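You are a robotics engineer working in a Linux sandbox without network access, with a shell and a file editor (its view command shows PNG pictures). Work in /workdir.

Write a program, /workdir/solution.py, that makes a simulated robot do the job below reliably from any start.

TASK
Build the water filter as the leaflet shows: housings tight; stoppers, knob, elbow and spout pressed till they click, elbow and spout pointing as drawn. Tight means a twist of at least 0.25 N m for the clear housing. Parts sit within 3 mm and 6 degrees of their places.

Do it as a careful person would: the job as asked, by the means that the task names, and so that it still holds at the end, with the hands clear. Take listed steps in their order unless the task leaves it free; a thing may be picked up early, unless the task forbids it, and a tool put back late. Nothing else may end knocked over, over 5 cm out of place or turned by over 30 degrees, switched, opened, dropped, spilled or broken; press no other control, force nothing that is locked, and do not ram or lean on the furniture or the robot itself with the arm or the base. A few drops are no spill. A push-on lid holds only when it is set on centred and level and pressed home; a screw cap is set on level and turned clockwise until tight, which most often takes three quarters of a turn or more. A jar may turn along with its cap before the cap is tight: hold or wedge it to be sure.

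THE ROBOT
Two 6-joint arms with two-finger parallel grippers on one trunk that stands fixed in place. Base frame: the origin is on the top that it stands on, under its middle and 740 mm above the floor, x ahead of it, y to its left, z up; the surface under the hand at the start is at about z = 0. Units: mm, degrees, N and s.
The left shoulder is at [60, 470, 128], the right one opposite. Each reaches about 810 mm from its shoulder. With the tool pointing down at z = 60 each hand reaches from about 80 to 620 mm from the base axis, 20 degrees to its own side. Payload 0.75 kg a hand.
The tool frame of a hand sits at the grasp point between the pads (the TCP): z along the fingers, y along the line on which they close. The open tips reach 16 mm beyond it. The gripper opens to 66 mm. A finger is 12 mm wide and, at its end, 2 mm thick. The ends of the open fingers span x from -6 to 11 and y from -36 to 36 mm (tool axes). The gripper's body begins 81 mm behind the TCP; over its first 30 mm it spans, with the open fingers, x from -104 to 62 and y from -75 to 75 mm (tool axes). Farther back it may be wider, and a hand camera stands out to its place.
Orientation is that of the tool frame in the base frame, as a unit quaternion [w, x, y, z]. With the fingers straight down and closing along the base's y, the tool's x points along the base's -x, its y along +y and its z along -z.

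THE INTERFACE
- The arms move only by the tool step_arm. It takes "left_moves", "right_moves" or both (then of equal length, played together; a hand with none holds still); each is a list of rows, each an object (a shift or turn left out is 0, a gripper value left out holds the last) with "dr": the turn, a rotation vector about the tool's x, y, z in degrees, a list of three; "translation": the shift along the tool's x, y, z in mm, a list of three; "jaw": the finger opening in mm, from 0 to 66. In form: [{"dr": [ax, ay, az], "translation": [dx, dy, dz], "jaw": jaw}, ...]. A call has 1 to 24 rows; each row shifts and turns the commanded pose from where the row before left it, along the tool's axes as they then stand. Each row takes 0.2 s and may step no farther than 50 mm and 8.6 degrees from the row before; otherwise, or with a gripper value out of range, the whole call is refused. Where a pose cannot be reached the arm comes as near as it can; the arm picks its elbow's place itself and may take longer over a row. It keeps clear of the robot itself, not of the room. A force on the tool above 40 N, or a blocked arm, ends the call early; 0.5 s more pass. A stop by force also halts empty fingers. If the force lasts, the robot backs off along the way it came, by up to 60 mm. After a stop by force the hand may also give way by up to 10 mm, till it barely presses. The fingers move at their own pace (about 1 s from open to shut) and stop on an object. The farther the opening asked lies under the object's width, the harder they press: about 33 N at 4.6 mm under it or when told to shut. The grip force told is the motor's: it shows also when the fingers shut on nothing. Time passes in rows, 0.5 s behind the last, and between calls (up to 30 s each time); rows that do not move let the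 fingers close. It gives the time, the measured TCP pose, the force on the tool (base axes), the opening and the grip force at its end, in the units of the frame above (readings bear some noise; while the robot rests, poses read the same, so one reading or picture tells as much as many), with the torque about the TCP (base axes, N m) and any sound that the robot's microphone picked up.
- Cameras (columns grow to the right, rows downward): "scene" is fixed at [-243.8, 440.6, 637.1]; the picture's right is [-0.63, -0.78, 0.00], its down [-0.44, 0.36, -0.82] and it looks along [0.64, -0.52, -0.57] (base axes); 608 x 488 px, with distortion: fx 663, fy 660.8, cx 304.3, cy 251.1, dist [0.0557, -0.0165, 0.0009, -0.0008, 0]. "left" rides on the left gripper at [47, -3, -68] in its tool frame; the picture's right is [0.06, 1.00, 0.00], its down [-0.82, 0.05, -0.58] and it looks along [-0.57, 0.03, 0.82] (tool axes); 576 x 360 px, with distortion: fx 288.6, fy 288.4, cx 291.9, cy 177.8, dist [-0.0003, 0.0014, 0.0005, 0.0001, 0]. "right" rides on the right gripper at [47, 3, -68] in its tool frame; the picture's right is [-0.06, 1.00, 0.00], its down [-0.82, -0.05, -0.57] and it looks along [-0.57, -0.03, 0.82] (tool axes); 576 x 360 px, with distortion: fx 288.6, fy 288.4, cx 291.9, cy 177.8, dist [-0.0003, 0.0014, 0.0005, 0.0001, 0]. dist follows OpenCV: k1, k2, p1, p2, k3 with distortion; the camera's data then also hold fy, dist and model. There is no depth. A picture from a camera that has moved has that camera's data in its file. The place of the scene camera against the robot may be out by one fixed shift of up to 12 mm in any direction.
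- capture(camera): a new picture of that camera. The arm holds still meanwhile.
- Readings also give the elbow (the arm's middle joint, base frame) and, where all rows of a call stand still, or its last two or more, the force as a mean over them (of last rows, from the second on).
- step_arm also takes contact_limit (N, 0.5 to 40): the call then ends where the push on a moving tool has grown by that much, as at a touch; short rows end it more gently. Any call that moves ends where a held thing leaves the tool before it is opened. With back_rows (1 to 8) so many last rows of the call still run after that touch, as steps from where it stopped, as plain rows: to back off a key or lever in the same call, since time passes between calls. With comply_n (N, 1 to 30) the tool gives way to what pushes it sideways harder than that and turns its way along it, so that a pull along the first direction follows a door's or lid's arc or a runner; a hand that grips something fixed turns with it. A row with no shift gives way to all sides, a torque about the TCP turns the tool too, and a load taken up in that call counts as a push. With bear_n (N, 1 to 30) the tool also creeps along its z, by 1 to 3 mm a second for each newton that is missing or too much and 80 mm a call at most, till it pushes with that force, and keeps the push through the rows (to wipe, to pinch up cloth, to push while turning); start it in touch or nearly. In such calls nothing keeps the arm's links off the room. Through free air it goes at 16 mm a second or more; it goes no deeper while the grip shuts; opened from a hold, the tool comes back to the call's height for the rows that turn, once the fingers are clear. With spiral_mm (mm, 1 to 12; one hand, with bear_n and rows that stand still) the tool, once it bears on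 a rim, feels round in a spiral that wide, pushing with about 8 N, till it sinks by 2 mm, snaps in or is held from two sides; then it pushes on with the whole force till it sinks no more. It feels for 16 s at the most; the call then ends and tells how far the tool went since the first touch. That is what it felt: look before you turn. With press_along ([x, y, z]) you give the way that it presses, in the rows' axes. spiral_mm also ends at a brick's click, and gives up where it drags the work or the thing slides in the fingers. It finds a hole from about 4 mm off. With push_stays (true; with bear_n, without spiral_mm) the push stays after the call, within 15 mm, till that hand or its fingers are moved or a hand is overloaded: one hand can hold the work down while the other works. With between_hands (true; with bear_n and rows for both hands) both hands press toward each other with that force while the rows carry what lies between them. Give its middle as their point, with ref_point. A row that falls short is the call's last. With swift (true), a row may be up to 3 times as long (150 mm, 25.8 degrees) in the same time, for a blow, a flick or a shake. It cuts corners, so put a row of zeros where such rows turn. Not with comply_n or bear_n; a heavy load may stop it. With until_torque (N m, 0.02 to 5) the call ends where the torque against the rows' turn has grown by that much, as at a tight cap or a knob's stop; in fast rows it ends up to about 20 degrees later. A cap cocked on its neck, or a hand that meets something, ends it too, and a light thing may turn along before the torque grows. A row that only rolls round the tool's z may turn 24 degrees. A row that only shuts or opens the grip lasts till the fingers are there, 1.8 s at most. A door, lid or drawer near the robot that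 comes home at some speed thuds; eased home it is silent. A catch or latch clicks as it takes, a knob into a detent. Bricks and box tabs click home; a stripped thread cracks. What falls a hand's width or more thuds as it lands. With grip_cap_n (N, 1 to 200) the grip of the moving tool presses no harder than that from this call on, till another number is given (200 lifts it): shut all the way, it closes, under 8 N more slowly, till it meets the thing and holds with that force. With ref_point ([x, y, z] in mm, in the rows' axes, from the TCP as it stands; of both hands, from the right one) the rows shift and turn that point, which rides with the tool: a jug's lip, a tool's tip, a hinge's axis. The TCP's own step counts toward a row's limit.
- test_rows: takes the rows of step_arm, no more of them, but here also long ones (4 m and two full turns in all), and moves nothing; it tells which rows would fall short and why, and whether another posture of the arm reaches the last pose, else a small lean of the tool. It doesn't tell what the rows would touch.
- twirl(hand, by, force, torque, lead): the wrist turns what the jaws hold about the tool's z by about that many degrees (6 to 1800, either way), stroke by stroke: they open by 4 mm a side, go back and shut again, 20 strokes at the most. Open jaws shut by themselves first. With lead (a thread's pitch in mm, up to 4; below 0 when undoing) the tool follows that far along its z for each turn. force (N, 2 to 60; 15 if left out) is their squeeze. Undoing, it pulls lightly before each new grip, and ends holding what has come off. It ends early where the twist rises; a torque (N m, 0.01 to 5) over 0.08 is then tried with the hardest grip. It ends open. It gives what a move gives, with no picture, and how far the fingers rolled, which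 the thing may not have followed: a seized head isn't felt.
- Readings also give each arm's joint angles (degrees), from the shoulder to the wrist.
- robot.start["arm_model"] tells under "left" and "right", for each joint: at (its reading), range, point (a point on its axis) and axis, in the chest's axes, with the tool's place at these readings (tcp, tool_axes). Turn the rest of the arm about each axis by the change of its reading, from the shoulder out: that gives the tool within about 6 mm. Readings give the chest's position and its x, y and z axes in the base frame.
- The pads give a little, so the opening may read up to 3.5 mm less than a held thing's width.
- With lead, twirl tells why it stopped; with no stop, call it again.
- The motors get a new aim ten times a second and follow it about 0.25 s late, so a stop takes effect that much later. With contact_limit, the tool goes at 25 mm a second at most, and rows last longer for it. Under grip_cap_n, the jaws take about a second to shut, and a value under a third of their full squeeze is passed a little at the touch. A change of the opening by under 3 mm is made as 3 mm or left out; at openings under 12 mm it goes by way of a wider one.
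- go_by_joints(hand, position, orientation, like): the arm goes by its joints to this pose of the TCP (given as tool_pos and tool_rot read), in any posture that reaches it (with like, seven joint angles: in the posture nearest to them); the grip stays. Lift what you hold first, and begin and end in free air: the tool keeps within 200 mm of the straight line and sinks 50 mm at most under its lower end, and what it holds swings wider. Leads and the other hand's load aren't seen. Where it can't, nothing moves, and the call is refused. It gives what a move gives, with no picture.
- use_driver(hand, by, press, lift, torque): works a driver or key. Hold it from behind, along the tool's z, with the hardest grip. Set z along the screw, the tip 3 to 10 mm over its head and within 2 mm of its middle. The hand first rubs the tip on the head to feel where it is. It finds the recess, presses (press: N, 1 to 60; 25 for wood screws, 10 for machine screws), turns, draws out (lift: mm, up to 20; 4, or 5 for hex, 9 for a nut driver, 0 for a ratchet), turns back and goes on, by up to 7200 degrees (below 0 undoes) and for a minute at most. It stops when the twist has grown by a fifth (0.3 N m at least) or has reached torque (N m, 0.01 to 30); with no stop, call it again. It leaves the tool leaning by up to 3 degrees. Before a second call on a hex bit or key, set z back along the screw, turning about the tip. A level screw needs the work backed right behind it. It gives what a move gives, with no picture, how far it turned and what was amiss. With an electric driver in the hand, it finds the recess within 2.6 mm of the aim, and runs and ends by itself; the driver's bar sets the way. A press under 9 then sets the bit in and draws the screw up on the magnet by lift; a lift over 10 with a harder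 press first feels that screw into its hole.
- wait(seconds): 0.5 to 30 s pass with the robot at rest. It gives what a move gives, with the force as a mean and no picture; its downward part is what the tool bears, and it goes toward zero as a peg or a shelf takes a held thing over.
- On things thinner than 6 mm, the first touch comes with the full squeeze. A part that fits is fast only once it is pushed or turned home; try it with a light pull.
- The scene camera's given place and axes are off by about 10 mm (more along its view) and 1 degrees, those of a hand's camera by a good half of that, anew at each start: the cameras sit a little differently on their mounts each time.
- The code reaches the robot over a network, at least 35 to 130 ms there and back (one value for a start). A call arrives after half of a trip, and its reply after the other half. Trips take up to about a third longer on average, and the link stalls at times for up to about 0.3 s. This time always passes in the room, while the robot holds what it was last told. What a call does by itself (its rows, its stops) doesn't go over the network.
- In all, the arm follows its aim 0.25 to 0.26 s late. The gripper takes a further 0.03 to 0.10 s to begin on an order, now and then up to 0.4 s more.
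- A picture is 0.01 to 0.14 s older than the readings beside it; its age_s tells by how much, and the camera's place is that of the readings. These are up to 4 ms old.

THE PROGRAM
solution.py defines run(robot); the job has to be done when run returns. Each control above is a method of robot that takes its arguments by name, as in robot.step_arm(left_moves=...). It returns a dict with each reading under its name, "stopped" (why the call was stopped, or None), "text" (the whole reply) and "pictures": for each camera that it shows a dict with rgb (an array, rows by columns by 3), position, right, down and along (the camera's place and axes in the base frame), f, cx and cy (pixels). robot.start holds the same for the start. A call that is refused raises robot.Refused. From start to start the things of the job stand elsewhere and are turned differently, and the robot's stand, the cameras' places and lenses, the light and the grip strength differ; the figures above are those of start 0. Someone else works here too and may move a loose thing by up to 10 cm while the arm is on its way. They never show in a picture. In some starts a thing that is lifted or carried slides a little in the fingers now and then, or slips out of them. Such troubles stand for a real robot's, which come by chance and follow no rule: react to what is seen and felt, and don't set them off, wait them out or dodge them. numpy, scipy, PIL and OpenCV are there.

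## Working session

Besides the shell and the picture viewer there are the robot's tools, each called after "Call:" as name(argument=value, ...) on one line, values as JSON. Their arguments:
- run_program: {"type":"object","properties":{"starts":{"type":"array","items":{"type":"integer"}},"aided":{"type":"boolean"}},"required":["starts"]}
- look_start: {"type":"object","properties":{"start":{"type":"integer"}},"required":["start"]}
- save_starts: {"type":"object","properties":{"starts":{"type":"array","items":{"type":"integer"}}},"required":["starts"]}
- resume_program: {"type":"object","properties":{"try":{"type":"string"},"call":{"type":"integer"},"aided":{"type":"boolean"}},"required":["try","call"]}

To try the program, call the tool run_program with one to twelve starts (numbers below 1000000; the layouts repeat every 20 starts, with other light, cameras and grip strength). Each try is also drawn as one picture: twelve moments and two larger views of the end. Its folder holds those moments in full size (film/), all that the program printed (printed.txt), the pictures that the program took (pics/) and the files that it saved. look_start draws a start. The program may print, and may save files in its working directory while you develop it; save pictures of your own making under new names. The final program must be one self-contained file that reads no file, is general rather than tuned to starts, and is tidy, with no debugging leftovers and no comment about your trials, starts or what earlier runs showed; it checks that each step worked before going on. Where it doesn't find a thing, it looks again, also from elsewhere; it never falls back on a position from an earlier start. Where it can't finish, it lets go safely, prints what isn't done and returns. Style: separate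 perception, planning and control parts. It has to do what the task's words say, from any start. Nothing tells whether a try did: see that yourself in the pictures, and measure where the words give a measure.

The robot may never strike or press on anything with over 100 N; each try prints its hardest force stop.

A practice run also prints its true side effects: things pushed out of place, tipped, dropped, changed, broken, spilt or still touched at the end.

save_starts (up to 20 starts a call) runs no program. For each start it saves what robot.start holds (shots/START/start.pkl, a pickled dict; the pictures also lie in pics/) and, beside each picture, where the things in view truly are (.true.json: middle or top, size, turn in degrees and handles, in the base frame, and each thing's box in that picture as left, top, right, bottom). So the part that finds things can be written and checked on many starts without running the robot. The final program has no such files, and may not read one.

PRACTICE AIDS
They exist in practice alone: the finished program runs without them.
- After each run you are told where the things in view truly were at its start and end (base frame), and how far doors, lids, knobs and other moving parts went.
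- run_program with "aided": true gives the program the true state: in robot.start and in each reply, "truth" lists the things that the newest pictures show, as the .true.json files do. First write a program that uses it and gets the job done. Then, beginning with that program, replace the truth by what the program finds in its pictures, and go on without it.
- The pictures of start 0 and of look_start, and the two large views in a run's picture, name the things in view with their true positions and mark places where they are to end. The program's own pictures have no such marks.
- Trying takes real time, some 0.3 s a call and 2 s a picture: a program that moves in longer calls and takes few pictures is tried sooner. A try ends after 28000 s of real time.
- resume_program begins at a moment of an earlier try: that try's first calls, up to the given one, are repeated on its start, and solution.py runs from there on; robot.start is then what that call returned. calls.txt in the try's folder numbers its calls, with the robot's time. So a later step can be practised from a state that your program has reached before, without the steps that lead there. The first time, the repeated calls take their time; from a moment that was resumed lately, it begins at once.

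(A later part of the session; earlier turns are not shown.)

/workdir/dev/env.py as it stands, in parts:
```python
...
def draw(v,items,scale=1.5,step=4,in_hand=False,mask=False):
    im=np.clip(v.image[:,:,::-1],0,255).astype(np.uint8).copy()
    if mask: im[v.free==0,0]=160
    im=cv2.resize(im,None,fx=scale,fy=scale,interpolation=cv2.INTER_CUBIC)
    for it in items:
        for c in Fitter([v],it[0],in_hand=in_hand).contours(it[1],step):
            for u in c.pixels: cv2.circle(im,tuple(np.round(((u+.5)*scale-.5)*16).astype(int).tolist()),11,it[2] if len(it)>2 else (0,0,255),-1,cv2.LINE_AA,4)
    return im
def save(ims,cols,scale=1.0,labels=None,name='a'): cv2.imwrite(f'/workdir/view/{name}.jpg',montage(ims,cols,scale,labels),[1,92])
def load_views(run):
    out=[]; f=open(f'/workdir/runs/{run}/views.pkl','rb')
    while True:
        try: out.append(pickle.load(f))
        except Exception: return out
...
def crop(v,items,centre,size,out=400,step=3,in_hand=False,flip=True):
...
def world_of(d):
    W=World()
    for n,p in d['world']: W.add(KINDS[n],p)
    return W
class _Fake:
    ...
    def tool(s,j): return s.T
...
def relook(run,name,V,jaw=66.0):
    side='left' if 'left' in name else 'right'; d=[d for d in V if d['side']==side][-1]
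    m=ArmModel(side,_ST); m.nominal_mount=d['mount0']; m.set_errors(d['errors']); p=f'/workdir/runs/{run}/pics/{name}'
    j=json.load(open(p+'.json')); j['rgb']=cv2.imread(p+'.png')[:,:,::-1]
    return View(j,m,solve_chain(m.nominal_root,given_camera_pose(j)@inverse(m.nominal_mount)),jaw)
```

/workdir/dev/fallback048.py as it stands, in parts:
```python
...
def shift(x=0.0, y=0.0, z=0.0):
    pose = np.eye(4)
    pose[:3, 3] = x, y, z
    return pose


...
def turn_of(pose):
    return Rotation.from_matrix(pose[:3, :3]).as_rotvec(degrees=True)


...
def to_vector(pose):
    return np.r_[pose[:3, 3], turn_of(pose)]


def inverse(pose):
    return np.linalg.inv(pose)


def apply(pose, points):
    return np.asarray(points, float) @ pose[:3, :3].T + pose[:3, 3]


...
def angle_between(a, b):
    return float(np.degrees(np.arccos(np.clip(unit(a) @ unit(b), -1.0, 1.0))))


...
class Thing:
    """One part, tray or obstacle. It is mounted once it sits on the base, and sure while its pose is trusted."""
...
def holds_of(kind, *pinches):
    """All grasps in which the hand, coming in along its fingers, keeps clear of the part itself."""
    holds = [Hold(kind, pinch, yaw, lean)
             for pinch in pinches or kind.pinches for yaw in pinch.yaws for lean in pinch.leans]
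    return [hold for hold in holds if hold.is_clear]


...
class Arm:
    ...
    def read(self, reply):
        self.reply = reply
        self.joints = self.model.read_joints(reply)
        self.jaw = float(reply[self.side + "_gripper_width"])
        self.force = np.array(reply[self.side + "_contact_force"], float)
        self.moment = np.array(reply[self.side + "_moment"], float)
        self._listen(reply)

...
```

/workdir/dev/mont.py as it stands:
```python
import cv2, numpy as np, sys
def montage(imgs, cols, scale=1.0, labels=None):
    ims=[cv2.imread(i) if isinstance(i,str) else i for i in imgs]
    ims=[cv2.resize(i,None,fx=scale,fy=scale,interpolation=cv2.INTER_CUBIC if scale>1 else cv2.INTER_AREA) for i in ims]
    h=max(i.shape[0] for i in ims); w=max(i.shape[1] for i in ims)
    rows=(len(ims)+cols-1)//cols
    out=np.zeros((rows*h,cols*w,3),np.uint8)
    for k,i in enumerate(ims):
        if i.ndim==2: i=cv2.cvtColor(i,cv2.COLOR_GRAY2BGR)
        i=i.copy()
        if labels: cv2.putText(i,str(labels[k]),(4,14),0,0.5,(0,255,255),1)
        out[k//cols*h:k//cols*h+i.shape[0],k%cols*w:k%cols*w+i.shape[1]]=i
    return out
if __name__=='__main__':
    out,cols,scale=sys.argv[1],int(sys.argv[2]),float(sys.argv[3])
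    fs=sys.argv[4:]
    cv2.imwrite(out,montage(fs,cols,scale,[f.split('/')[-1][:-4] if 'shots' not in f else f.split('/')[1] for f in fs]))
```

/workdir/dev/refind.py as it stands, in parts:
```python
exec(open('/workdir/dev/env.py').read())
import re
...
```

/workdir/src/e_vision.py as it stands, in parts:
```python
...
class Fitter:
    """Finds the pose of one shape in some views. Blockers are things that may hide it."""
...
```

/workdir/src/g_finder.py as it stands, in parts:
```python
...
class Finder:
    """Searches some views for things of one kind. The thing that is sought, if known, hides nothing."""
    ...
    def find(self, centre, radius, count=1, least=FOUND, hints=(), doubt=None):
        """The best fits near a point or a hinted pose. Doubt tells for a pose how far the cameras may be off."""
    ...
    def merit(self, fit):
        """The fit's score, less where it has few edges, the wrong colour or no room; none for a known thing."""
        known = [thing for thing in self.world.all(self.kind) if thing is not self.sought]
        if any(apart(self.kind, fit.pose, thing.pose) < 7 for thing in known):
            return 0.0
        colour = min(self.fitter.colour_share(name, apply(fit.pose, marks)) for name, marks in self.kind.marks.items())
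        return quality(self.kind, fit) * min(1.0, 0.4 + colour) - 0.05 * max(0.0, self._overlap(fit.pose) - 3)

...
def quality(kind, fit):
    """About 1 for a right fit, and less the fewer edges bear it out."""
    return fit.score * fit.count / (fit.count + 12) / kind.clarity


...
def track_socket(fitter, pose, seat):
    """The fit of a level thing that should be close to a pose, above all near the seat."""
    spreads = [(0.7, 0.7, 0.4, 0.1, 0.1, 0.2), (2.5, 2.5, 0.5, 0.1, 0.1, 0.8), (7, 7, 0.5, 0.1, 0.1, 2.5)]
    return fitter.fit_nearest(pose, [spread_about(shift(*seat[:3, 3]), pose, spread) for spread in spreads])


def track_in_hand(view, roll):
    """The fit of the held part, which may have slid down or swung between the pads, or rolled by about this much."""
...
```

View /workdir/view/a.jpg

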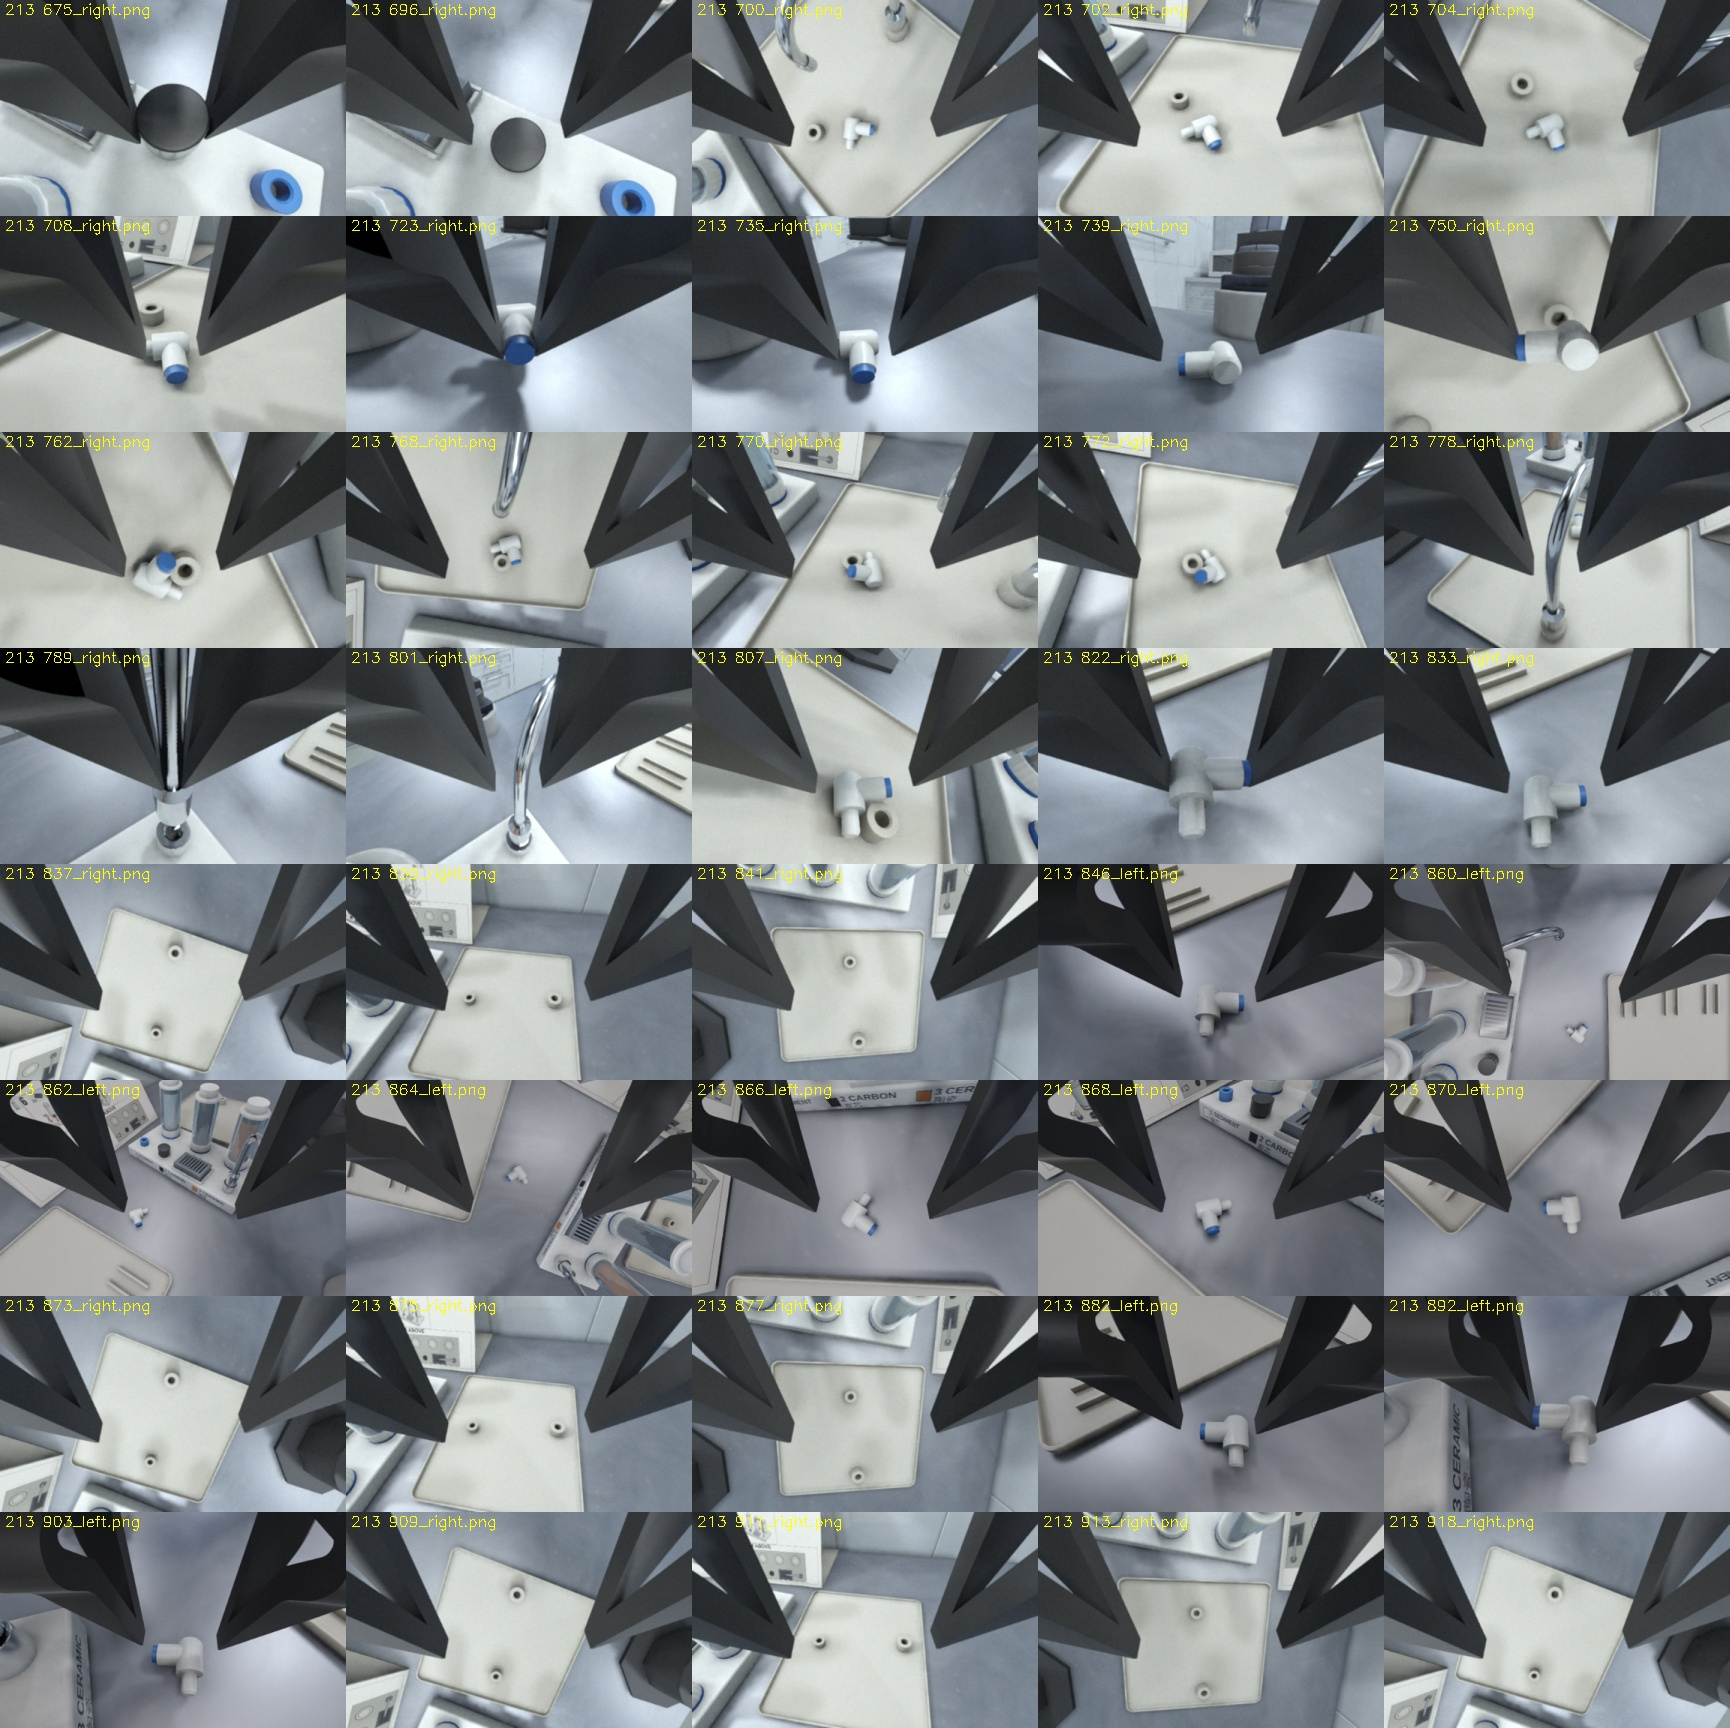

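```bash
cd /workdir && cat > /tmp/a.py <<'E'
exec(open('/workdir/dev/env.py').read())
V=load_views('050_start213')
d=[d for d in V if d['call']>650][0]; W=world_of(d)
tray=W.all(RIGHT_TRAY)[0]; el=W.all(ELBOW)[0]; sp=W.all(SPOUT)[0]; print(tray.pose[:3,3]); ims=[]
for names in (['700_right','702_right','704_right'],['768_right','770_right','772_right'],['837_right','839_right','841_right'],['909_right','911_right','913_right']):
    vs=[relook('048_start213',n,V) for n in names]
    F=Finder(W,RIGHT_TRAY,vs,tray)
    for f in F.find(tray.middle,30,1,0.3,hints=[tray.pose]): print(f'{F.merit(f):.2f}',f.pose[:3,3],turn_of(f.pose@inverse(tray.pose)))
    ims.append(draw(vs[0],[(tray.kind.solids,tray.pose)],1.3))
v=relook('048_start213','750_right',V,34); ims.append(draw(v,[(tray.kind.solids,tray.pose)],1.3))
seat=tray.pose@shift(*ELBOW_RACK)
f=track_socket(Fitter([v],[s for s in tray.kind.solids if s not in TRAY_SOLIDS],[]),tray.pose,seat); print(f.score,f.count,(f.pose@shift(*ELBOW_RACK)-seat)[:3,3])
v=relook('048_start213','762_right',V,44); ims.append(draw(v,[(tray.kind.solids,tray.pose)],1.3))
save(ims,2)
E
python3 /tmp/a.py; awk -F'[][]' '$2>=655 && $2<=765' runs/050_start213/log.txt | cut -c1-170
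```

```text
[ 403.42 -400.39    0.72]
1.04 [ 403.49 -400.42    0.31] [ 0.04 -0.32  0.02]
1.09 [ 405.22 -399.46    0.37] [ 0.09 -0.02 -0.12]
0.98 [ 402.92 -400.23    0.12] [-0.    0.04 -0.43]
0.99 [ 402.02 -400.19    0.23] [-0.17 -0.13 -0.47]
0.4665200665634238 163 [ 0.36  0.2  -0.64]
[655]   find v67 r30 elbow ['0.99  [ 357.2 -369.9   12.1] y38 t88']
[655] EXAMINE True elbow [ 357.2 -369.9   12.1] y38 t88 TRUE [ 352. -369.   12.] y39.0 t90
[655] MOVE elbow [ 357.2 -369.9   12.1] y38 t88 right w15 lean0 cost32.2 -> [296.  -21.9   9. ] d0.0,0.0 1053s
[659]   track v68 q1.04 n223 [-0.1 -0.2  0. ] [0.1 0.1 0. ]
[663]   grip jaw 13.5 32.6 off [0.2 0.1 1.1] TRUE [ 352. -369.   12.] y38.0 t90
[669]   inhand v69 q0.85 n286 [-1.8 -0.3  7.1] [-9.6 -8.3 -1.6]
[678]   bear 7.0 [296.  -22.1  10.9] f [ 0.1 -0.3  8.1]
[678]   lower ok [ 0.  -0.2  1.9] f [ 0.1 -0.3  8.1]
[682]   track v70 q0.94 n260 [ 0.6  1.2 -0.1] [-0.4 -0.4  1.6]
[682]   put elbow [285.2  -4.1   8.7] y-118 t90 sure TRUE [279.  -4.   8.] y-118.0 t90
[682] MOVE elbow [285.2  -4.1   8.7] y-118 t90 right w35 lean-50 cost23.9 -> [ 398.3 -330.4    5.7] d0.0,16.0 1118s
[687]   track v71 q1.17 n184 [ 0.3 -0.8  1.3] [-2.7  3.2 -0.4]
[695]   grip jaw 33.6 32.7 off [-1.2 -0.  -0.4] TRUE [280.  -4.   8.] y-119.0 t90
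[701]   inhand v72 q1.09 n190 [-0.1  0.2  0.2] [ 0.1 -0.2  0.3]
[701]   socket 0.47 n111 [0.3 0.3 0. ] [-0.  -0.  -0.1]
[712]   lower ok [1.1 0.4 1.3] f [1.2 1.5 4.4]
[716]   track v73 q0.91 n191 [ 0.5  0.8 -0.4] [ 0.1 -0.1  0.2]
[716]   put elbow [ 394.6 -337.2   23.3] y60 t0 sure TRUE [ 390. -336.   24.] y59.0 t0
[716] MOVE elbow [ 394.6 -337.2   23.3] y60 t0 right w18 lean-5 cost12.4 -> [ 483.1 -117.8   32.5] d16.0,12.0 1173s
[722]   track v74 q1.33 n181 [ 0.1 -0.1  0.1] [ 0.1  0.1 -0.7]
[728]   grip jaw 16.5 32.9 off [0.3 0.1 1. ] TRUE [ 389. -336.   24.] y60.0 t3
[733]   inhand v75 q1.01 n142 [-0.2  0.7 -0.1] [0.4 0.7 0.5]
[733]   socket 0.88 n191 [0.4 0.1 0.4] [ 0. -0. -0.]
[746]   bear 7.0 [ 482.9 -117.9   35. ] f [10.8  9.6 14.9]
[746]   lower ok [-0.6 -0.2  2. ] f [10.8  9.6 14.9]
[747]   rollfit v76 q1.11 n140 [-0.1 -0.2  0.2] [0.4 0.  1. ]
[747]   ROLL 0.98 TRUE [ 486. -119.   52.] y173.0 t1 TRUE [ 355. -147.   33.] y173.0 t0
[748]   bear 12.0 [ 483.1 -117.6   35. ] f [-5.4 -5.6 10.8]
[749]   bear 17.0 [ 482.9 -117.7   34.9] f [12.3  9.5 22.3]
[750] << heard: snap
[750]   bear 22.0 [ 482.7 -117.8   33.9] f [-9.7 -7.3 17.4]
[754]   track v77 q1.13 n183 [-0.4  0.3  1. ] [0.  0.2 0.7]
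[754]   put elbow [ 492.3 -118.4   51.9] y174 t0 sure TRUE [ 486. -119.   52.] y173.0 t0
[764]   find v80 r30 elbow ['0.97  [ 491.7 -118.8   52.3] y174 t0']
[764]   socket 0.80 n736 [-0.8 -0.1  0.6] [ 0.   0.1 -0.1]
[764] EXAMINE True elbow [ 491.  -118.9   52.3] y174 t0 TRUE [ 486. -119.   52.] y173.0 t0
[764] MOVE spout [ 415.6 -444.9   77.4] y-90 t4 right w9 lean10 cost6.3 -> [248.6 -88.8  34.3] d20.0,16.0 1255s
```

View /workdir/view/a.jpg

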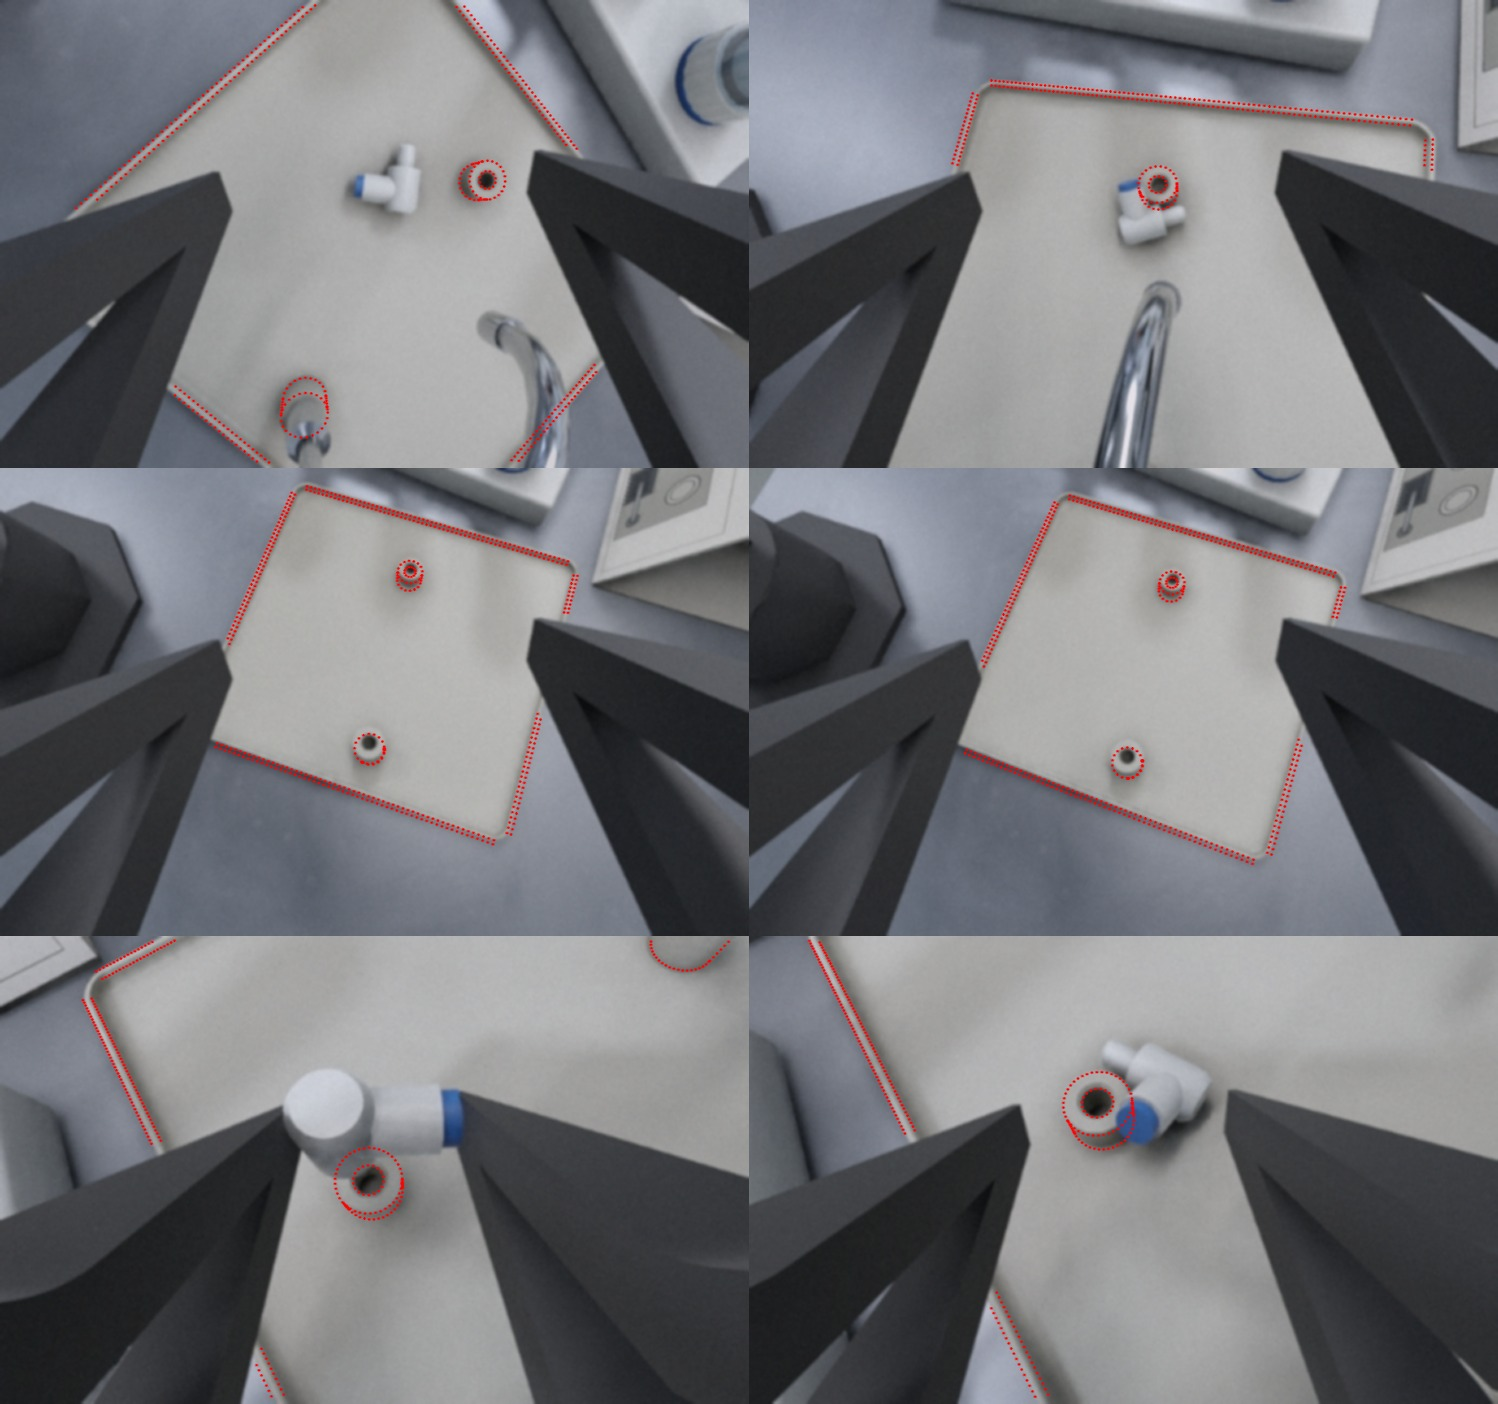

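```bash
cd /workdir && cat src/i_planner.py
```

```text
# =============================================================================
# Planning, part two: free paths, and how to take a part and where to put it.
# =============================================================================

JOINTS_LOW = np.array([-110.0, -75.0, 21.0, -125.0, 10.0, -171.0])
JOINTS_HIGH = np.array([110.0, 68.0, 165.0, 125.0, 123.5, 171.0])
HAND_DOWN = turn(y=180)
PAD_MIDDLE, PAD_HALF = 2.5, 4.7
SIGHT_ANGLE = 27.0
APPROACH = 30.0
HOVER = 14.0
PATH_MARGIN = 20.0
MOVE_COST = 6.0
OUT_OF_QUESTION = 1e6


class Failure(Exception):
    """A step did not work; the text says why."""


class NoWay(Failure):
    """The arms cannot get there."""


class Lost(Failure):
    """A thing is not where it was thought to be."""

    def __init__(self, thing):
        super().__init__(f"the {thing.kind.name} is not where it was")
        self.thing = thing


class GiveUp(Exception):
    """The job cannot be finished; the text says why."""


def reachable(joints, slack=0.0):
    """Whether the joints are within their ranges, with wrist and fingers well away from the waist's axis."""
    _, shoulder, elbow, roll, bend, _ = np.radians(np.moveaxis(joints, -1, 0))
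    forearm = shoulder + elbow
    wrist_out = 300 * (np.sin(shoulder + 0.2) + np.sin(forearm))
    fingers_out = wrist_out + 200 * (np.sin(forearm) * np.cos(bend) + np.cos(forearm) * np.sin(bend) * np.cos(roll))
    in_range = ((joints > JOINTS_LOW - slack) & (joints < JOINTS_HIGH + slack)).all(-1)
    return in_range & (np.minimum(wrist_out - 90, fingers_out - 120) > -5 * slack)


class Router:
    """Finds a path of straight pieces in joint space that keeps an arm and its load clear."""

    def __init__(self, world, model, hand, skip=None):
        self.world, self.model, self.hand, self.skip = world, model, hand, skip

    def route(self, start, goal):
        ends = self._gaps(np.array([start, goal]))
        random = np.random.default_rng(0)
        paths = [[start, *first, *second[::-1], goal] for first in self._exits(start) for second in self._exits(goal)]
        paths.sort(key=lambda path: self._lengths(path).sum() + 30 * len(path))
        for path in paths[:200]:
            middle = (path[0] + path[-1]) / 2 + random.normal(size=6) * (10, 10, 15, 15, 15, 30) - (0, 35, 0, 0, 0, 0)
            if reachable(middle):
                paths.append(path[:len(path) // 2] + [middle] + path[len(path) // 2:])
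        best, best_ease = None, 0.35
        for path in paths:
            ease = self._ease(path, ends)
            if ease >= 1:
                return path[1:]
            if ease > best_ease + 0.05:
                best, best_ease = path[1:], ease
        if best is None:
            raise NoWay("there is no free path for the arm")
        return best

    def _gaps(self, joints):
        return arm_gaps(self.world, self.model, joints, self.hand, self.skip)

    def _exits(self, joints):
        """Ways out of a posture: straight up or back along the fingers, then up by the shoulder."""
        tool = self.model.tool(joints)
        poses = [shift(z=rise) @ tool for rise in (30, 70, 130)] + [tool @ shift(z=-70)]
        firsts = [[]] + [[row] for row in self.model.joints_for(np.array(poses))
                         if reachable(row) and np.abs(row - joints).max() < 70]
        exits = list(firsts)
        for first in firsts:
            raised = [(first or [joints])[0] - (0, angle, 0, 0, 0, 0) for angle in (10, 22, 40)]
            exits += [first + [row] for row in raised if reachable(row)]
        return exits

    @staticmethod
    def _lengths(path):
        """Roughly how far the hand's edges travel on each piece."""
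        return length(np.diff(path, axis=0) * (9, 7, 6, 3, 4, 1.8))

    def _ease(self, path, ends):
        """The least ratio of free space to wanted space; near its ends a path may be as tight as they are."""
        way = np.r_[0, np.cumsum(self._lengths(path) + 1e-6)]
        stops = np.linspace(0, way[-1], 3 + int(way[-1] / 14))
        joints = np.column_stack([np.interp(stops, way, column) for column in np.transpose(path)])
        wanted = np.minimum(ends[0] - 1 + 0.08 * stops, ends[1] - 1 + 0.08 * (way[-1] - stops))
        wanted = np.minimum(wanted, PATH_MARGIN)
        return (1 + (self._gaps(joints) - wanted) / np.maximum(wanted, 3.0)).min()


def vantage(world, model, hand, points, wish, skip=None):
    """Joint angles from which the hand's camera has a free sight of some points, as near to a wish as can be.

    The wish is the distance, the lean of the sight line away from the shoulder and sideways, and the spin about it.
    """
    target, spins = points.mean(0), np.arange(-160, 161, 20)
    frame = shift(*target) @ turn(z=heading(target - model.root[:3, 3]))
    places = grid_of(wish[0] * np.array([0.8, 1.0, 1.2, 1.45]), range(-30, 66, 10), range(-40, 41, 10))
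    eyes = np.array([frame @ turn(y=-outward) @ turn(x=sideways) @ HAND_DOWN @ shift(z=-distance)
                     for distance, outward, sideways in places])
    hidden = np.array([behind(world.still_arms, eye[:3, 3], points).mean() for eye in eyes])
    misses = np.hypot(length((places - wish[:3]) / (0.2 * wish[0], 10, 10))[:, None], (spins - wish[3]) / 50)
    eyes = (eyes[:, None] @ np.array([turn(z=spin) for spin in spins])).reshape(-1, 4, 4)
    eyes = eyes[np.argsort(misses + 14 * hidden[:, None], axis=None)]
    joints = model.joints_for(eyes @ turn(y=SIGHT_ANGLE) @ shift(*-model.mount[:3, 3]))
    for eye, row in zip(eyes[reachable(joints, -2.0)], joints[reachable(joints, -2.0)]):
        if (row[1] > -45 and row[2] > 32 and model.links(row)[4][2, 3] < 620
                and not behind(world.all(*CARTRIDGES, HOUSING), eye[:3, 3], target - 45 * eye[None, :3, 2]).any()
                and arm_gaps(world, model, row, hand, skip) > 22):
            return row
    raise NoWay(f"the {model.side} hand's camera cannot get a sight of the place")


class Hold:
    """One grasp: the pose of the tool in the frame of the part, and how far back the hand is free of the part."""

    def __init__(self, kind, pinch, yaw, lean):
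        sin, cos = abs(np.sin(np.radians(lean))), np.cos(np.radians(lean))
        self.pinch, self.lean = pinch, lean
        pads = pinch.frame @ shift(z=pinch.tip + (FINGER_TIP - pinch.depth) * cos + PAD_HALF * sin) @ turn(z=yaw)
        lowest_edge = 0.0 if pinch.grips else 0.8 * PAD_HALF * np.sign(lean)
        self.tool = pads @ turn(y=-lean) @ HAND_DOWN @ shift(-PAD_MIDDLE - lowest_edge, 0, -pinch.depth)
        backs = np.arange(0.0, 130.0, 5.0)
        tools = np.array([self.tool @ shift(z=-back) for back in backs])
        balls = np.array([carried(tools, hand_balls(jaw)) for jaw in (0.0, pinch.opening)])
        shut, opened = (distance_to(kind.solids, balls[..., :3]) - balls[..., 3]).min(-1)
        self.retreat = max(APPROACH, backs[shut < 8].max(initial=0.0) + 5)
        self.is_clear = opened.min() > 2.0


@functools.cache
def holds_of(kind, *pinches):
    """All grasps in which the hand, coming in along its fingers, keeps clear of the part itself."""
    holds = [Hold(kind, pinch, yaw, lean)
             for pinch in pinches or kind.pinches for yaw in pinch.yaws for lean in pinch.leans]
    return [hold for hold in holds if hold.is_clear]


@functools.cache
def pokes_of(kind):
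    """The ways to press with the fingertips: shut on a part's top, or astride the spout's tube on its collar."""
    yaws = range(0, kind.symmetry or 1, 20)
    if kind is SPOUT:
        return holds_of(kind, Pinch(14, 46, FINGER_TIP, yaws=yaws, leans=range(-60, 61, 10), play=3.5, grips=False))
    top = kind.skin[:, 2].max()
    return holds_of(kind, Pinch(0, top + 4, FINGER_TIP, yaws=yaws, leans=range(-30, 31, 10), play=0.0, grips=False))


class Place:
    """A pose for a part. Its sockets are the things that it must fit into there, and how deep is its depth."""

    def __init__(self, pose, sockets=(), cost=0.0, depth=0.0, is_rack=False):
        self.pose, self.sockets, self.cost, self.depth, self.is_rack = pose, sockets, cost, depth, is_rack


class Move:
    """One arm takes a thing with one hold and puts it down: the part's poses at both ends."""

    def __init__(self, thing, side, hold, source, start, place, end, cost):
        self.thing, self.side, self.hold, self.cost = thing, side, hold, cost
        self.source, self.start, self.place, self.end = source, start, place, end


class Planner:
    """Chooses arm and grasp, and puts in stops on the way where one grasp will not do."""

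    def __init__(self, world, models):
        self.world, self.models = world, models
        self.shunned = collections.Counter()

    def shun(self, move):
        """Makes the grasp of a move that has failed dearer, so that another one is tried."""
        self.shunned[move.thing, move.side, move.hold] += 3.0

    def stance_costs(self, model, thing, tools, pinch, retreat, depth):
        """The cost of taking or leaving a part at each tool pose, with the ways in and out."""
        ways = [tools @ shift(z=-back) for back in np.linspace(0, retreat, 4)]
        ways += [shift(z=rise) @ tools for rise in np.linspace(0, depth + HOVER, 3 + int(depth / 30))[1:]]
        joints = model.joints_for(np.stack(ways, 1))
        costs = np.full(len(tools), OUT_OF_QUESTION)
        steady = (np.abs(joints - joints[:, :1]) < 50).all((1, 2))
        usable = np.flatnonzero(reachable(joints).all(1) & steady & (tools[:, 2, 2] < 0.1))
        opened, shut = hand_balls(pinch.opening), hand_balls(pinch.width)
        for hand in (opened, shut):
            if len(usable):
                usable = usable[self.world.gaps(carried(tools[usable], hand), thing).min(1) > 0.0]
        if not len(usable):
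            return costs
        joints = joints[usable]
        gaps = np.min([arm_gaps(self.world, model, joints[:, :4], opened, thing, False).min(1),
                       arm_gaps(self.world, model, joints[:, 4:], shut, thing, False).min(1),
                       arm_gaps(self.world, model, joints[:, 0], PALM_BALLS, thing)], axis=0)
        lean = np.degrees(np.arccos(np.clip(-tools[usable, 2, 2], -1, 1)))
        room = np.minimum(joints - JOINTS_LOW, JOINTS_HIGH - joints).min(1)
        near_limits = np.exp(-room / (4, 4, 9, 4, 4, 4)) @ (1, 0.6, 2, 1, 0.6, 0.6)
        strain = (lean / 45) ** 2 + (joints[:, 0, 3] / 80) ** 2 + near_limits
        costs[usable] = np.where(gaps > 0.0, strain + 8 * np.exp(-gaps / 2) + 0.5 * np.exp(-gaps / 12), OUT_OF_QUESTION)
        return costs

    def _table(self, thing, holds, place, lift):
        """For each arm and hold: the least cost at this place, and the twin pose of the part that has it."""
        place.depth = self.world.depth_of(thing, place.pose)
        poses = shift(z=lift + self.world.sunk(thing.kind, place.pose)) @ place.pose @ thing.kind.twins
        costs = np.empty((len(self.models), len(holds), len(poses)))
        for pinch, retreat in {(hold.pinch, hold.retreat) for hold in holds}:
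            rows = [k for k, hold in enumerate(holds) if (hold.pinch, hold.retreat) == (pinch, retreat)]
            tools = np.array([poses @ holds[k].tool for k in rows]).reshape(-1, 4, 4)
            for number, model in enumerate(self.models):
                found = self.stance_costs(model, thing, tools, pinch, retreat, place.depth)
                costs[number, rows] = found.reshape(len(rows), -1) + pinch.cost
        dislikes = [[self.shunned[thing, model.side, hold] for hold in holds] for model in self.models]
        return (costs.min(2) + dislikes).ravel(), costs.argmin(2).ravel()

    def next_move(self, things, seat):
        """The first move of the cheapest way to bring one of these like things to the seat.

        Those that have fallen on the base go first, as they may lie in the way.
        """
        fallen = [thing for thing in things if self.world.floor(thing.middle) == DECK]
        moves = [self._first_move(thing, seat, []) for thing in fallen or things]
        best = min(moves, key=lambda move: move.cost)
        if best.cost > 2 * MOVE_COST:
            best = self._first_move(best.thing, seat, self._stops(best.thing, seat.pose[:3, 3]))
        return best if best.cost < OUT_OF_QUESTION else self._make_room(best.thing, seat)

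    def _make_room(self, thing, seat):
        """A move that takes another part out of the way of this one."""
        def nearness(kind, pose):
            return length(apply(pose, kind.skin) - thing.middle).min()

        others = [other for other in self.world.loose(*PARTS) if other is not thing]
        for other in sorted(others, key=lambda other: nearness(other.kind, other.pose))[:4]:
            pose, other.pose = other.pose, shift(z=2000)
            helps = self._first_move(thing, seat, self._stops(thing, seat.pose[:3, 3])).cost < OUT_OF_QUESTION
            other.pose = pose
            stops = self._stops(other, other.middle) if helps else []
            for stop in sorted(stops, key=lambda stop: -length(Thing(other.kind, stop.pose).middle - thing.middle)):
                move = self._first_move(other, stop, [])
                if move.cost < OUT_OF_QUESTION and apart(other.kind, stop.pose, pose) > 20:
                    return move
        raise NoWay(f"no grasp brings the {thing.kind.name} to its seat")

    def best_stance(self, thing, holds, places, side=None):
        """The cheapest way for one arm, or either, to have a thing at one of the places with one of the holds."""
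        moves = []
        for place in places:
            costs, twins = self._table(thing, holds, place, thing.kind.drop)
            for choice in np.flatnonzero(costs < OUT_OF_QUESTION):
                pose = place.pose @ thing.kind.twins[twins[choice]]
                moves.append(Move(thing, self.models[choice // len(holds)].side, holds[choice % len(holds)],
                                  place, pose, place, pose, costs[choice] + place.cost))
        moves = [move for move in moves if side in (None, move.side)]
        if not moves:
            raise NoWay(f"the hand has no room at the {thing.kind.name}")
        return min(moves, key=lambda move: move.cost)

    def pressing_stance(self, thing):
        return self.best_stance(thing, pokes_of(thing.kind), [Place(thing.pose)])

    def steering_stance(self, thing):
        """A grasp that sets which way a part points. The spout's round stem would roll, so it is taken by its arch."""
        holds = holds_of(SPOUT, *ARCH_PINCHES) if thing.kind is SPOUT else holds_of(thing.kind)
        return self.best_stance(thing, holds, [Place(thing.pose)])

    def set_aside(self, thing, hold, side):
        """A move that puts down a held thing at a safe place."""
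        return self.best_stance(thing, [hold], self._stops(thing, thing.middle), side)

    def _first_move(self, thing, seat, stops):
        kind, holds = thing.kind, holds_of(thing.kind)
        places = [Place(level_twin(kind, thing.pose)), seat] + stops
        takes = [self._table(thing, holds, place, 0.0) for place in places]
        puts = [self._table(thing, holds, place, kind.drop) for place in places] if kind.drop else takes
        take_costs = np.array([costs for costs, _ in takes])
        put_costs = np.array([MOVE_COST + place.cost + costs * (1.5 if place.sockets else 1)
                              for place, (costs, _) in zip(places, puts)])
        steps = take_costs[:, None] + put_costs
        totals, following = dijkstra(steps.min(2).T, indices=1, return_predecessors=True)
        there = following[0]
        choice = steps[0, there].argmin()
        return Move(thing, self.models[choice // len(holds)].side, holds[choice % len(holds)],
                    places[0], places[0].pose @ kind.twins[takes[0][1][choice]],
                    places[there], places[there].pose @ kind.twins[puts[there][1][choice]], totals[0])

    def _stops(self, thing, toward):
        """Places where the thing can be left in order to take it anew."""
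        kind = thing.kind
        stops = self._racks(thing, RACKS, 0.0) + self._racks(thing, SPARE_RACKS, -3.0 if kind is SPOUT else 9.0)
        for rest in kind.rests[:2]:
            upright = rest[2, 2] > 0.99
            if kind is SPOUT or (not upright and not kind.symmetry and thing.pose[2, 2] > 0.9):
                continue
            middle = Thing(kind, rest).middle * (1, 1, 0)
            size = length((apply(rest, kind.skin) - middle)[:, :2]).max()
            for spot in self._free_spots(thing, toward, size, 8 if upright else 3):
                stops += [Place(shift(*spot) @ turn(z=yaw) @ shift(*-middle) @ rest, cost=0.0 if upright else 1.0)
                          for yaw in range(0, (kind.symmetry or 1) if upright else 360, 30)]
        return stops

    def _racks(self, thing, table, cost):
        """The places on the racks of this table where the thing is clear of the other parts."""
        holder, racks = table.get(thing.kind, (None, []))
        skin, yaws = thing.kind.skin, range(0, thing.kind.symmetry or 1, 20)
        places = [Place(owner.pose @ shift(*rack) @ turn(z=yaw), [owner], cost, is_rack=True)
                  for owner in self.world.all(holder) for rack in racks for yaw in yaws]
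        return [place for place in places
                if all(distance_to(other.kind.solids, apply(inverse(other.pose) @ place.pose, skin)).min() > 8
                       for other in self.world.all(*PARTS) if other is not thing)]

    def _free_spots(self, thing, toward, size, count):
        """Spots of bare table or tray, well apart, first those that both arms reach best."""
        spots = grid_of(np.arange(120, 500, 15), np.arange(-560, 420, 15), [0])
        spots[:, 2] = self.world.floor(spots)
        spots = spots[spots[:, 2] < DECK]
        room = self.world.gaps(as_balls(spots + 6 * UP, size), thing, floor=False)
        reach = np.max([length((spots - model.root[:3, 3])[:, :2]) for model in self.models], axis=0)
        merit = reach + 0.1 * length(spots - toward) - 5 * room
        spots, chosen = spots[room > 10][np.argsort(merit[room > 10])], []
        while len(spots) and len(chosen) < count:
            chosen.append(spots[0])
            spots = spots[length(spots - spots[0]) > 480 / count]
        return chosen

    def screw_stroke(self, thing):
        """The arm, the hold and the tool poses of the longest clockwise stroke on an upright part."""
        pose = shift(*thing.pose[:3, 3])
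        turns = np.array([pose @ turn(z=-angle) for angle in range(0, 360, 10)])
        best, best_merit = None, 0.0
        for model in self.models:
            for hold in holds_of(thing.kind):
                costs = self.stance_costs(model, thing, turns @ hold.tool, hold.pinch, hold.retreat, 0.0)
                joints = model.joints_for(turns @ hold.tool)
                smooth = (costs < 5) & (np.roll(costs, -1) < 5) & (np.abs(np.roll(joints, -1, 0) - joints).max(1) < 30)
                for first in np.flatnonzero(smooth & ~np.roll(smooth, 1)):
                    steps = np.argmin(np.roll(smooth, -first))
                    merit = steps / (1 + abs(hold.lean) / 20) - 0.1 * costs[first]
                    if merit > best_merit:
                        best, best_merit = (model.side, hold, -10.0 * first, 10.0 * steps), merit
        if best is None:
            raise NoWay(f"no hand can turn the {thing.kind.name}")
        return best


def askew(thing, seat):
    """By what angle a part that isn't round points off the way of its seat."""
    return abs(wrap(heading(thing.pose[:3, 0]) - heading(seat[:3, 0]))) if thing.kind.symmetry else 0.0


def level_twin(kind, pose):
    """For a round part, the same pose with its y axis level."""
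    if kind.symmetry or abs(pose[2, 2]) > 0.999:
        return pose
    across = unit(np.cross(UP, pose[:3, 2]))
    return from_axes(np.cross(across, pose[:3, 2]), across, pose[:3, 2], pose[:3, 3])
```

```bash
cd /workdir && cat > /tmp/a.py <<'E'
exec(open('/workdir/dev/env.py').read())
V=load_views('050_start213')
d=[d for d in V if d['call']>650][0]; W=world_of(d)
tray=W.all(RIGHT_TRAY)[0]; seat=tray.pose@shift(*ELBOW_RACK)
v=relook('048_start213','750_right',V,33.6); w=relook('048_start213','762_right',V,44); g=relook('048_start213','739_right',V,44)
print('leans',[angle_between(-x.tool[:3,2],UP) for x in (g,v,w)], 'turn', turn_of(inverse(v.tool)@w.tool))
ims=[]
for h in holds_of(ELBOW):
    if h.pinch.width!=35 or h.lean not in(-60,-50,-40,-30): continue
    v.load=(Thing(ELBOW,np.eye(4)),inverse(h.tool)); f=track_in_hand(v,0); ih=inverse(v.tool)@f.pose
    p=w.tool@shift(z=h.retreat)@ih
    print(h.lean,h.retreat,f'{quality(ELBOW,f):.2f} n{f.count}','nominal foot',(v.tool@inverse(h.tool)-seat)[:3,3],'move',to_vector(h.tool@ih),'foot at release',(p-seat)[:3,3],angle_between(p[:3,2],UP))
    if quality(ELBOW,f)>.7: ims.append(crop(v,[(ELBOW.solids,f.pose)],v.tool[:3,3],80,in_hand=True))
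ims.append(crop(g,[],apply(g.tool,(0,0,40)),90))
save(ims,3)
E
python3 /tmp/a.py; grep -n capture runs/048_start213/calls.txt | awk -F'[: ]' '$2>660 && $2<760' | head -20
```

```text
leans [39.69350556293531, 50.408431363167615, 50.190525013876346] turn [-0.54 -0.21 -0.23]
-60 30.0 0.10 n170 nominal foot [-11.66  -9.43  31.47] move [-0.39 -0.69  0.03 -0.05 -0.12 -0.09] foot at release [-13.55 -13.86   2.64] 9.761859069133385
-50 30.0 0.13 n189 nominal foot [ -7.55 -11.74  30.96] move [ 0.06  0.98 -0.28  0.06  0.01  0.07] foot at release [-10.68 -14.99   1.93] 0.1401872606491806
-40 30.0 0.46 n267 nominal foot [ -3.43 -14.07  31.47] move [-0.01 -5.79  8.96 -6.41  0.48 -1.2 ] foot at release [ -2.19 -19.92  12.54] 16.59846550187995
-30 30.0 0.35 n202 nominal foot [  0.47 -16.29  32.97] move [-0.39 -4.53  0.83 -8.15  0.58  1.65] foot at release [  1.4  -22.4    6.52] 28.34911687929536
-60 30.0 1.12 n188 nominal foot [-3.3   5.38 31.64] move [-0.24  8.37 -0.06 11.34  0.39  0.2 ] foot at release [ 1.75 -2.29  1.27] 1.6035314638705076
-50 30.0 1.05 n193 nominal foot [ 0.81  3.06 31.14] move [ 0.02  3.22 -0.82  0.83 -0.06 -0.05] foot at release [ 1.36 -2.37  1.42] 1.021190525628911
-40 30.0 1.11 n188 nominal foot [ 4.92  0.73 31.64] move [-0.25 -1.4  -1.2  -8.54  0.45  0.15] foot at release [ 1.79 -2.3   1.29] 1.7207690263265225
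-30 30.0 1.11 n188 nominal foot [ 8.83 -1.49 33.14] move [ -0.26  -6.3   -0.76 -18.5    0.47   0.12] foot at release [ 1.81 -2.31  1.31] 1.7699172915722572
671:671 1096.8 s capture
683:683 1108.2 s capture
687:687 1131.8 s capture
697:697 1149.6 s capture
709:709 1160.0 s capture
715:715 1178.2 s capture
717:717 1182.1 s capture
719:719 1184.1 s capture
724:724 1221.9 s capture
735:735 1237.3 s capture
747:747 1248.7 s capture
753:753 1277.2 s capture
```

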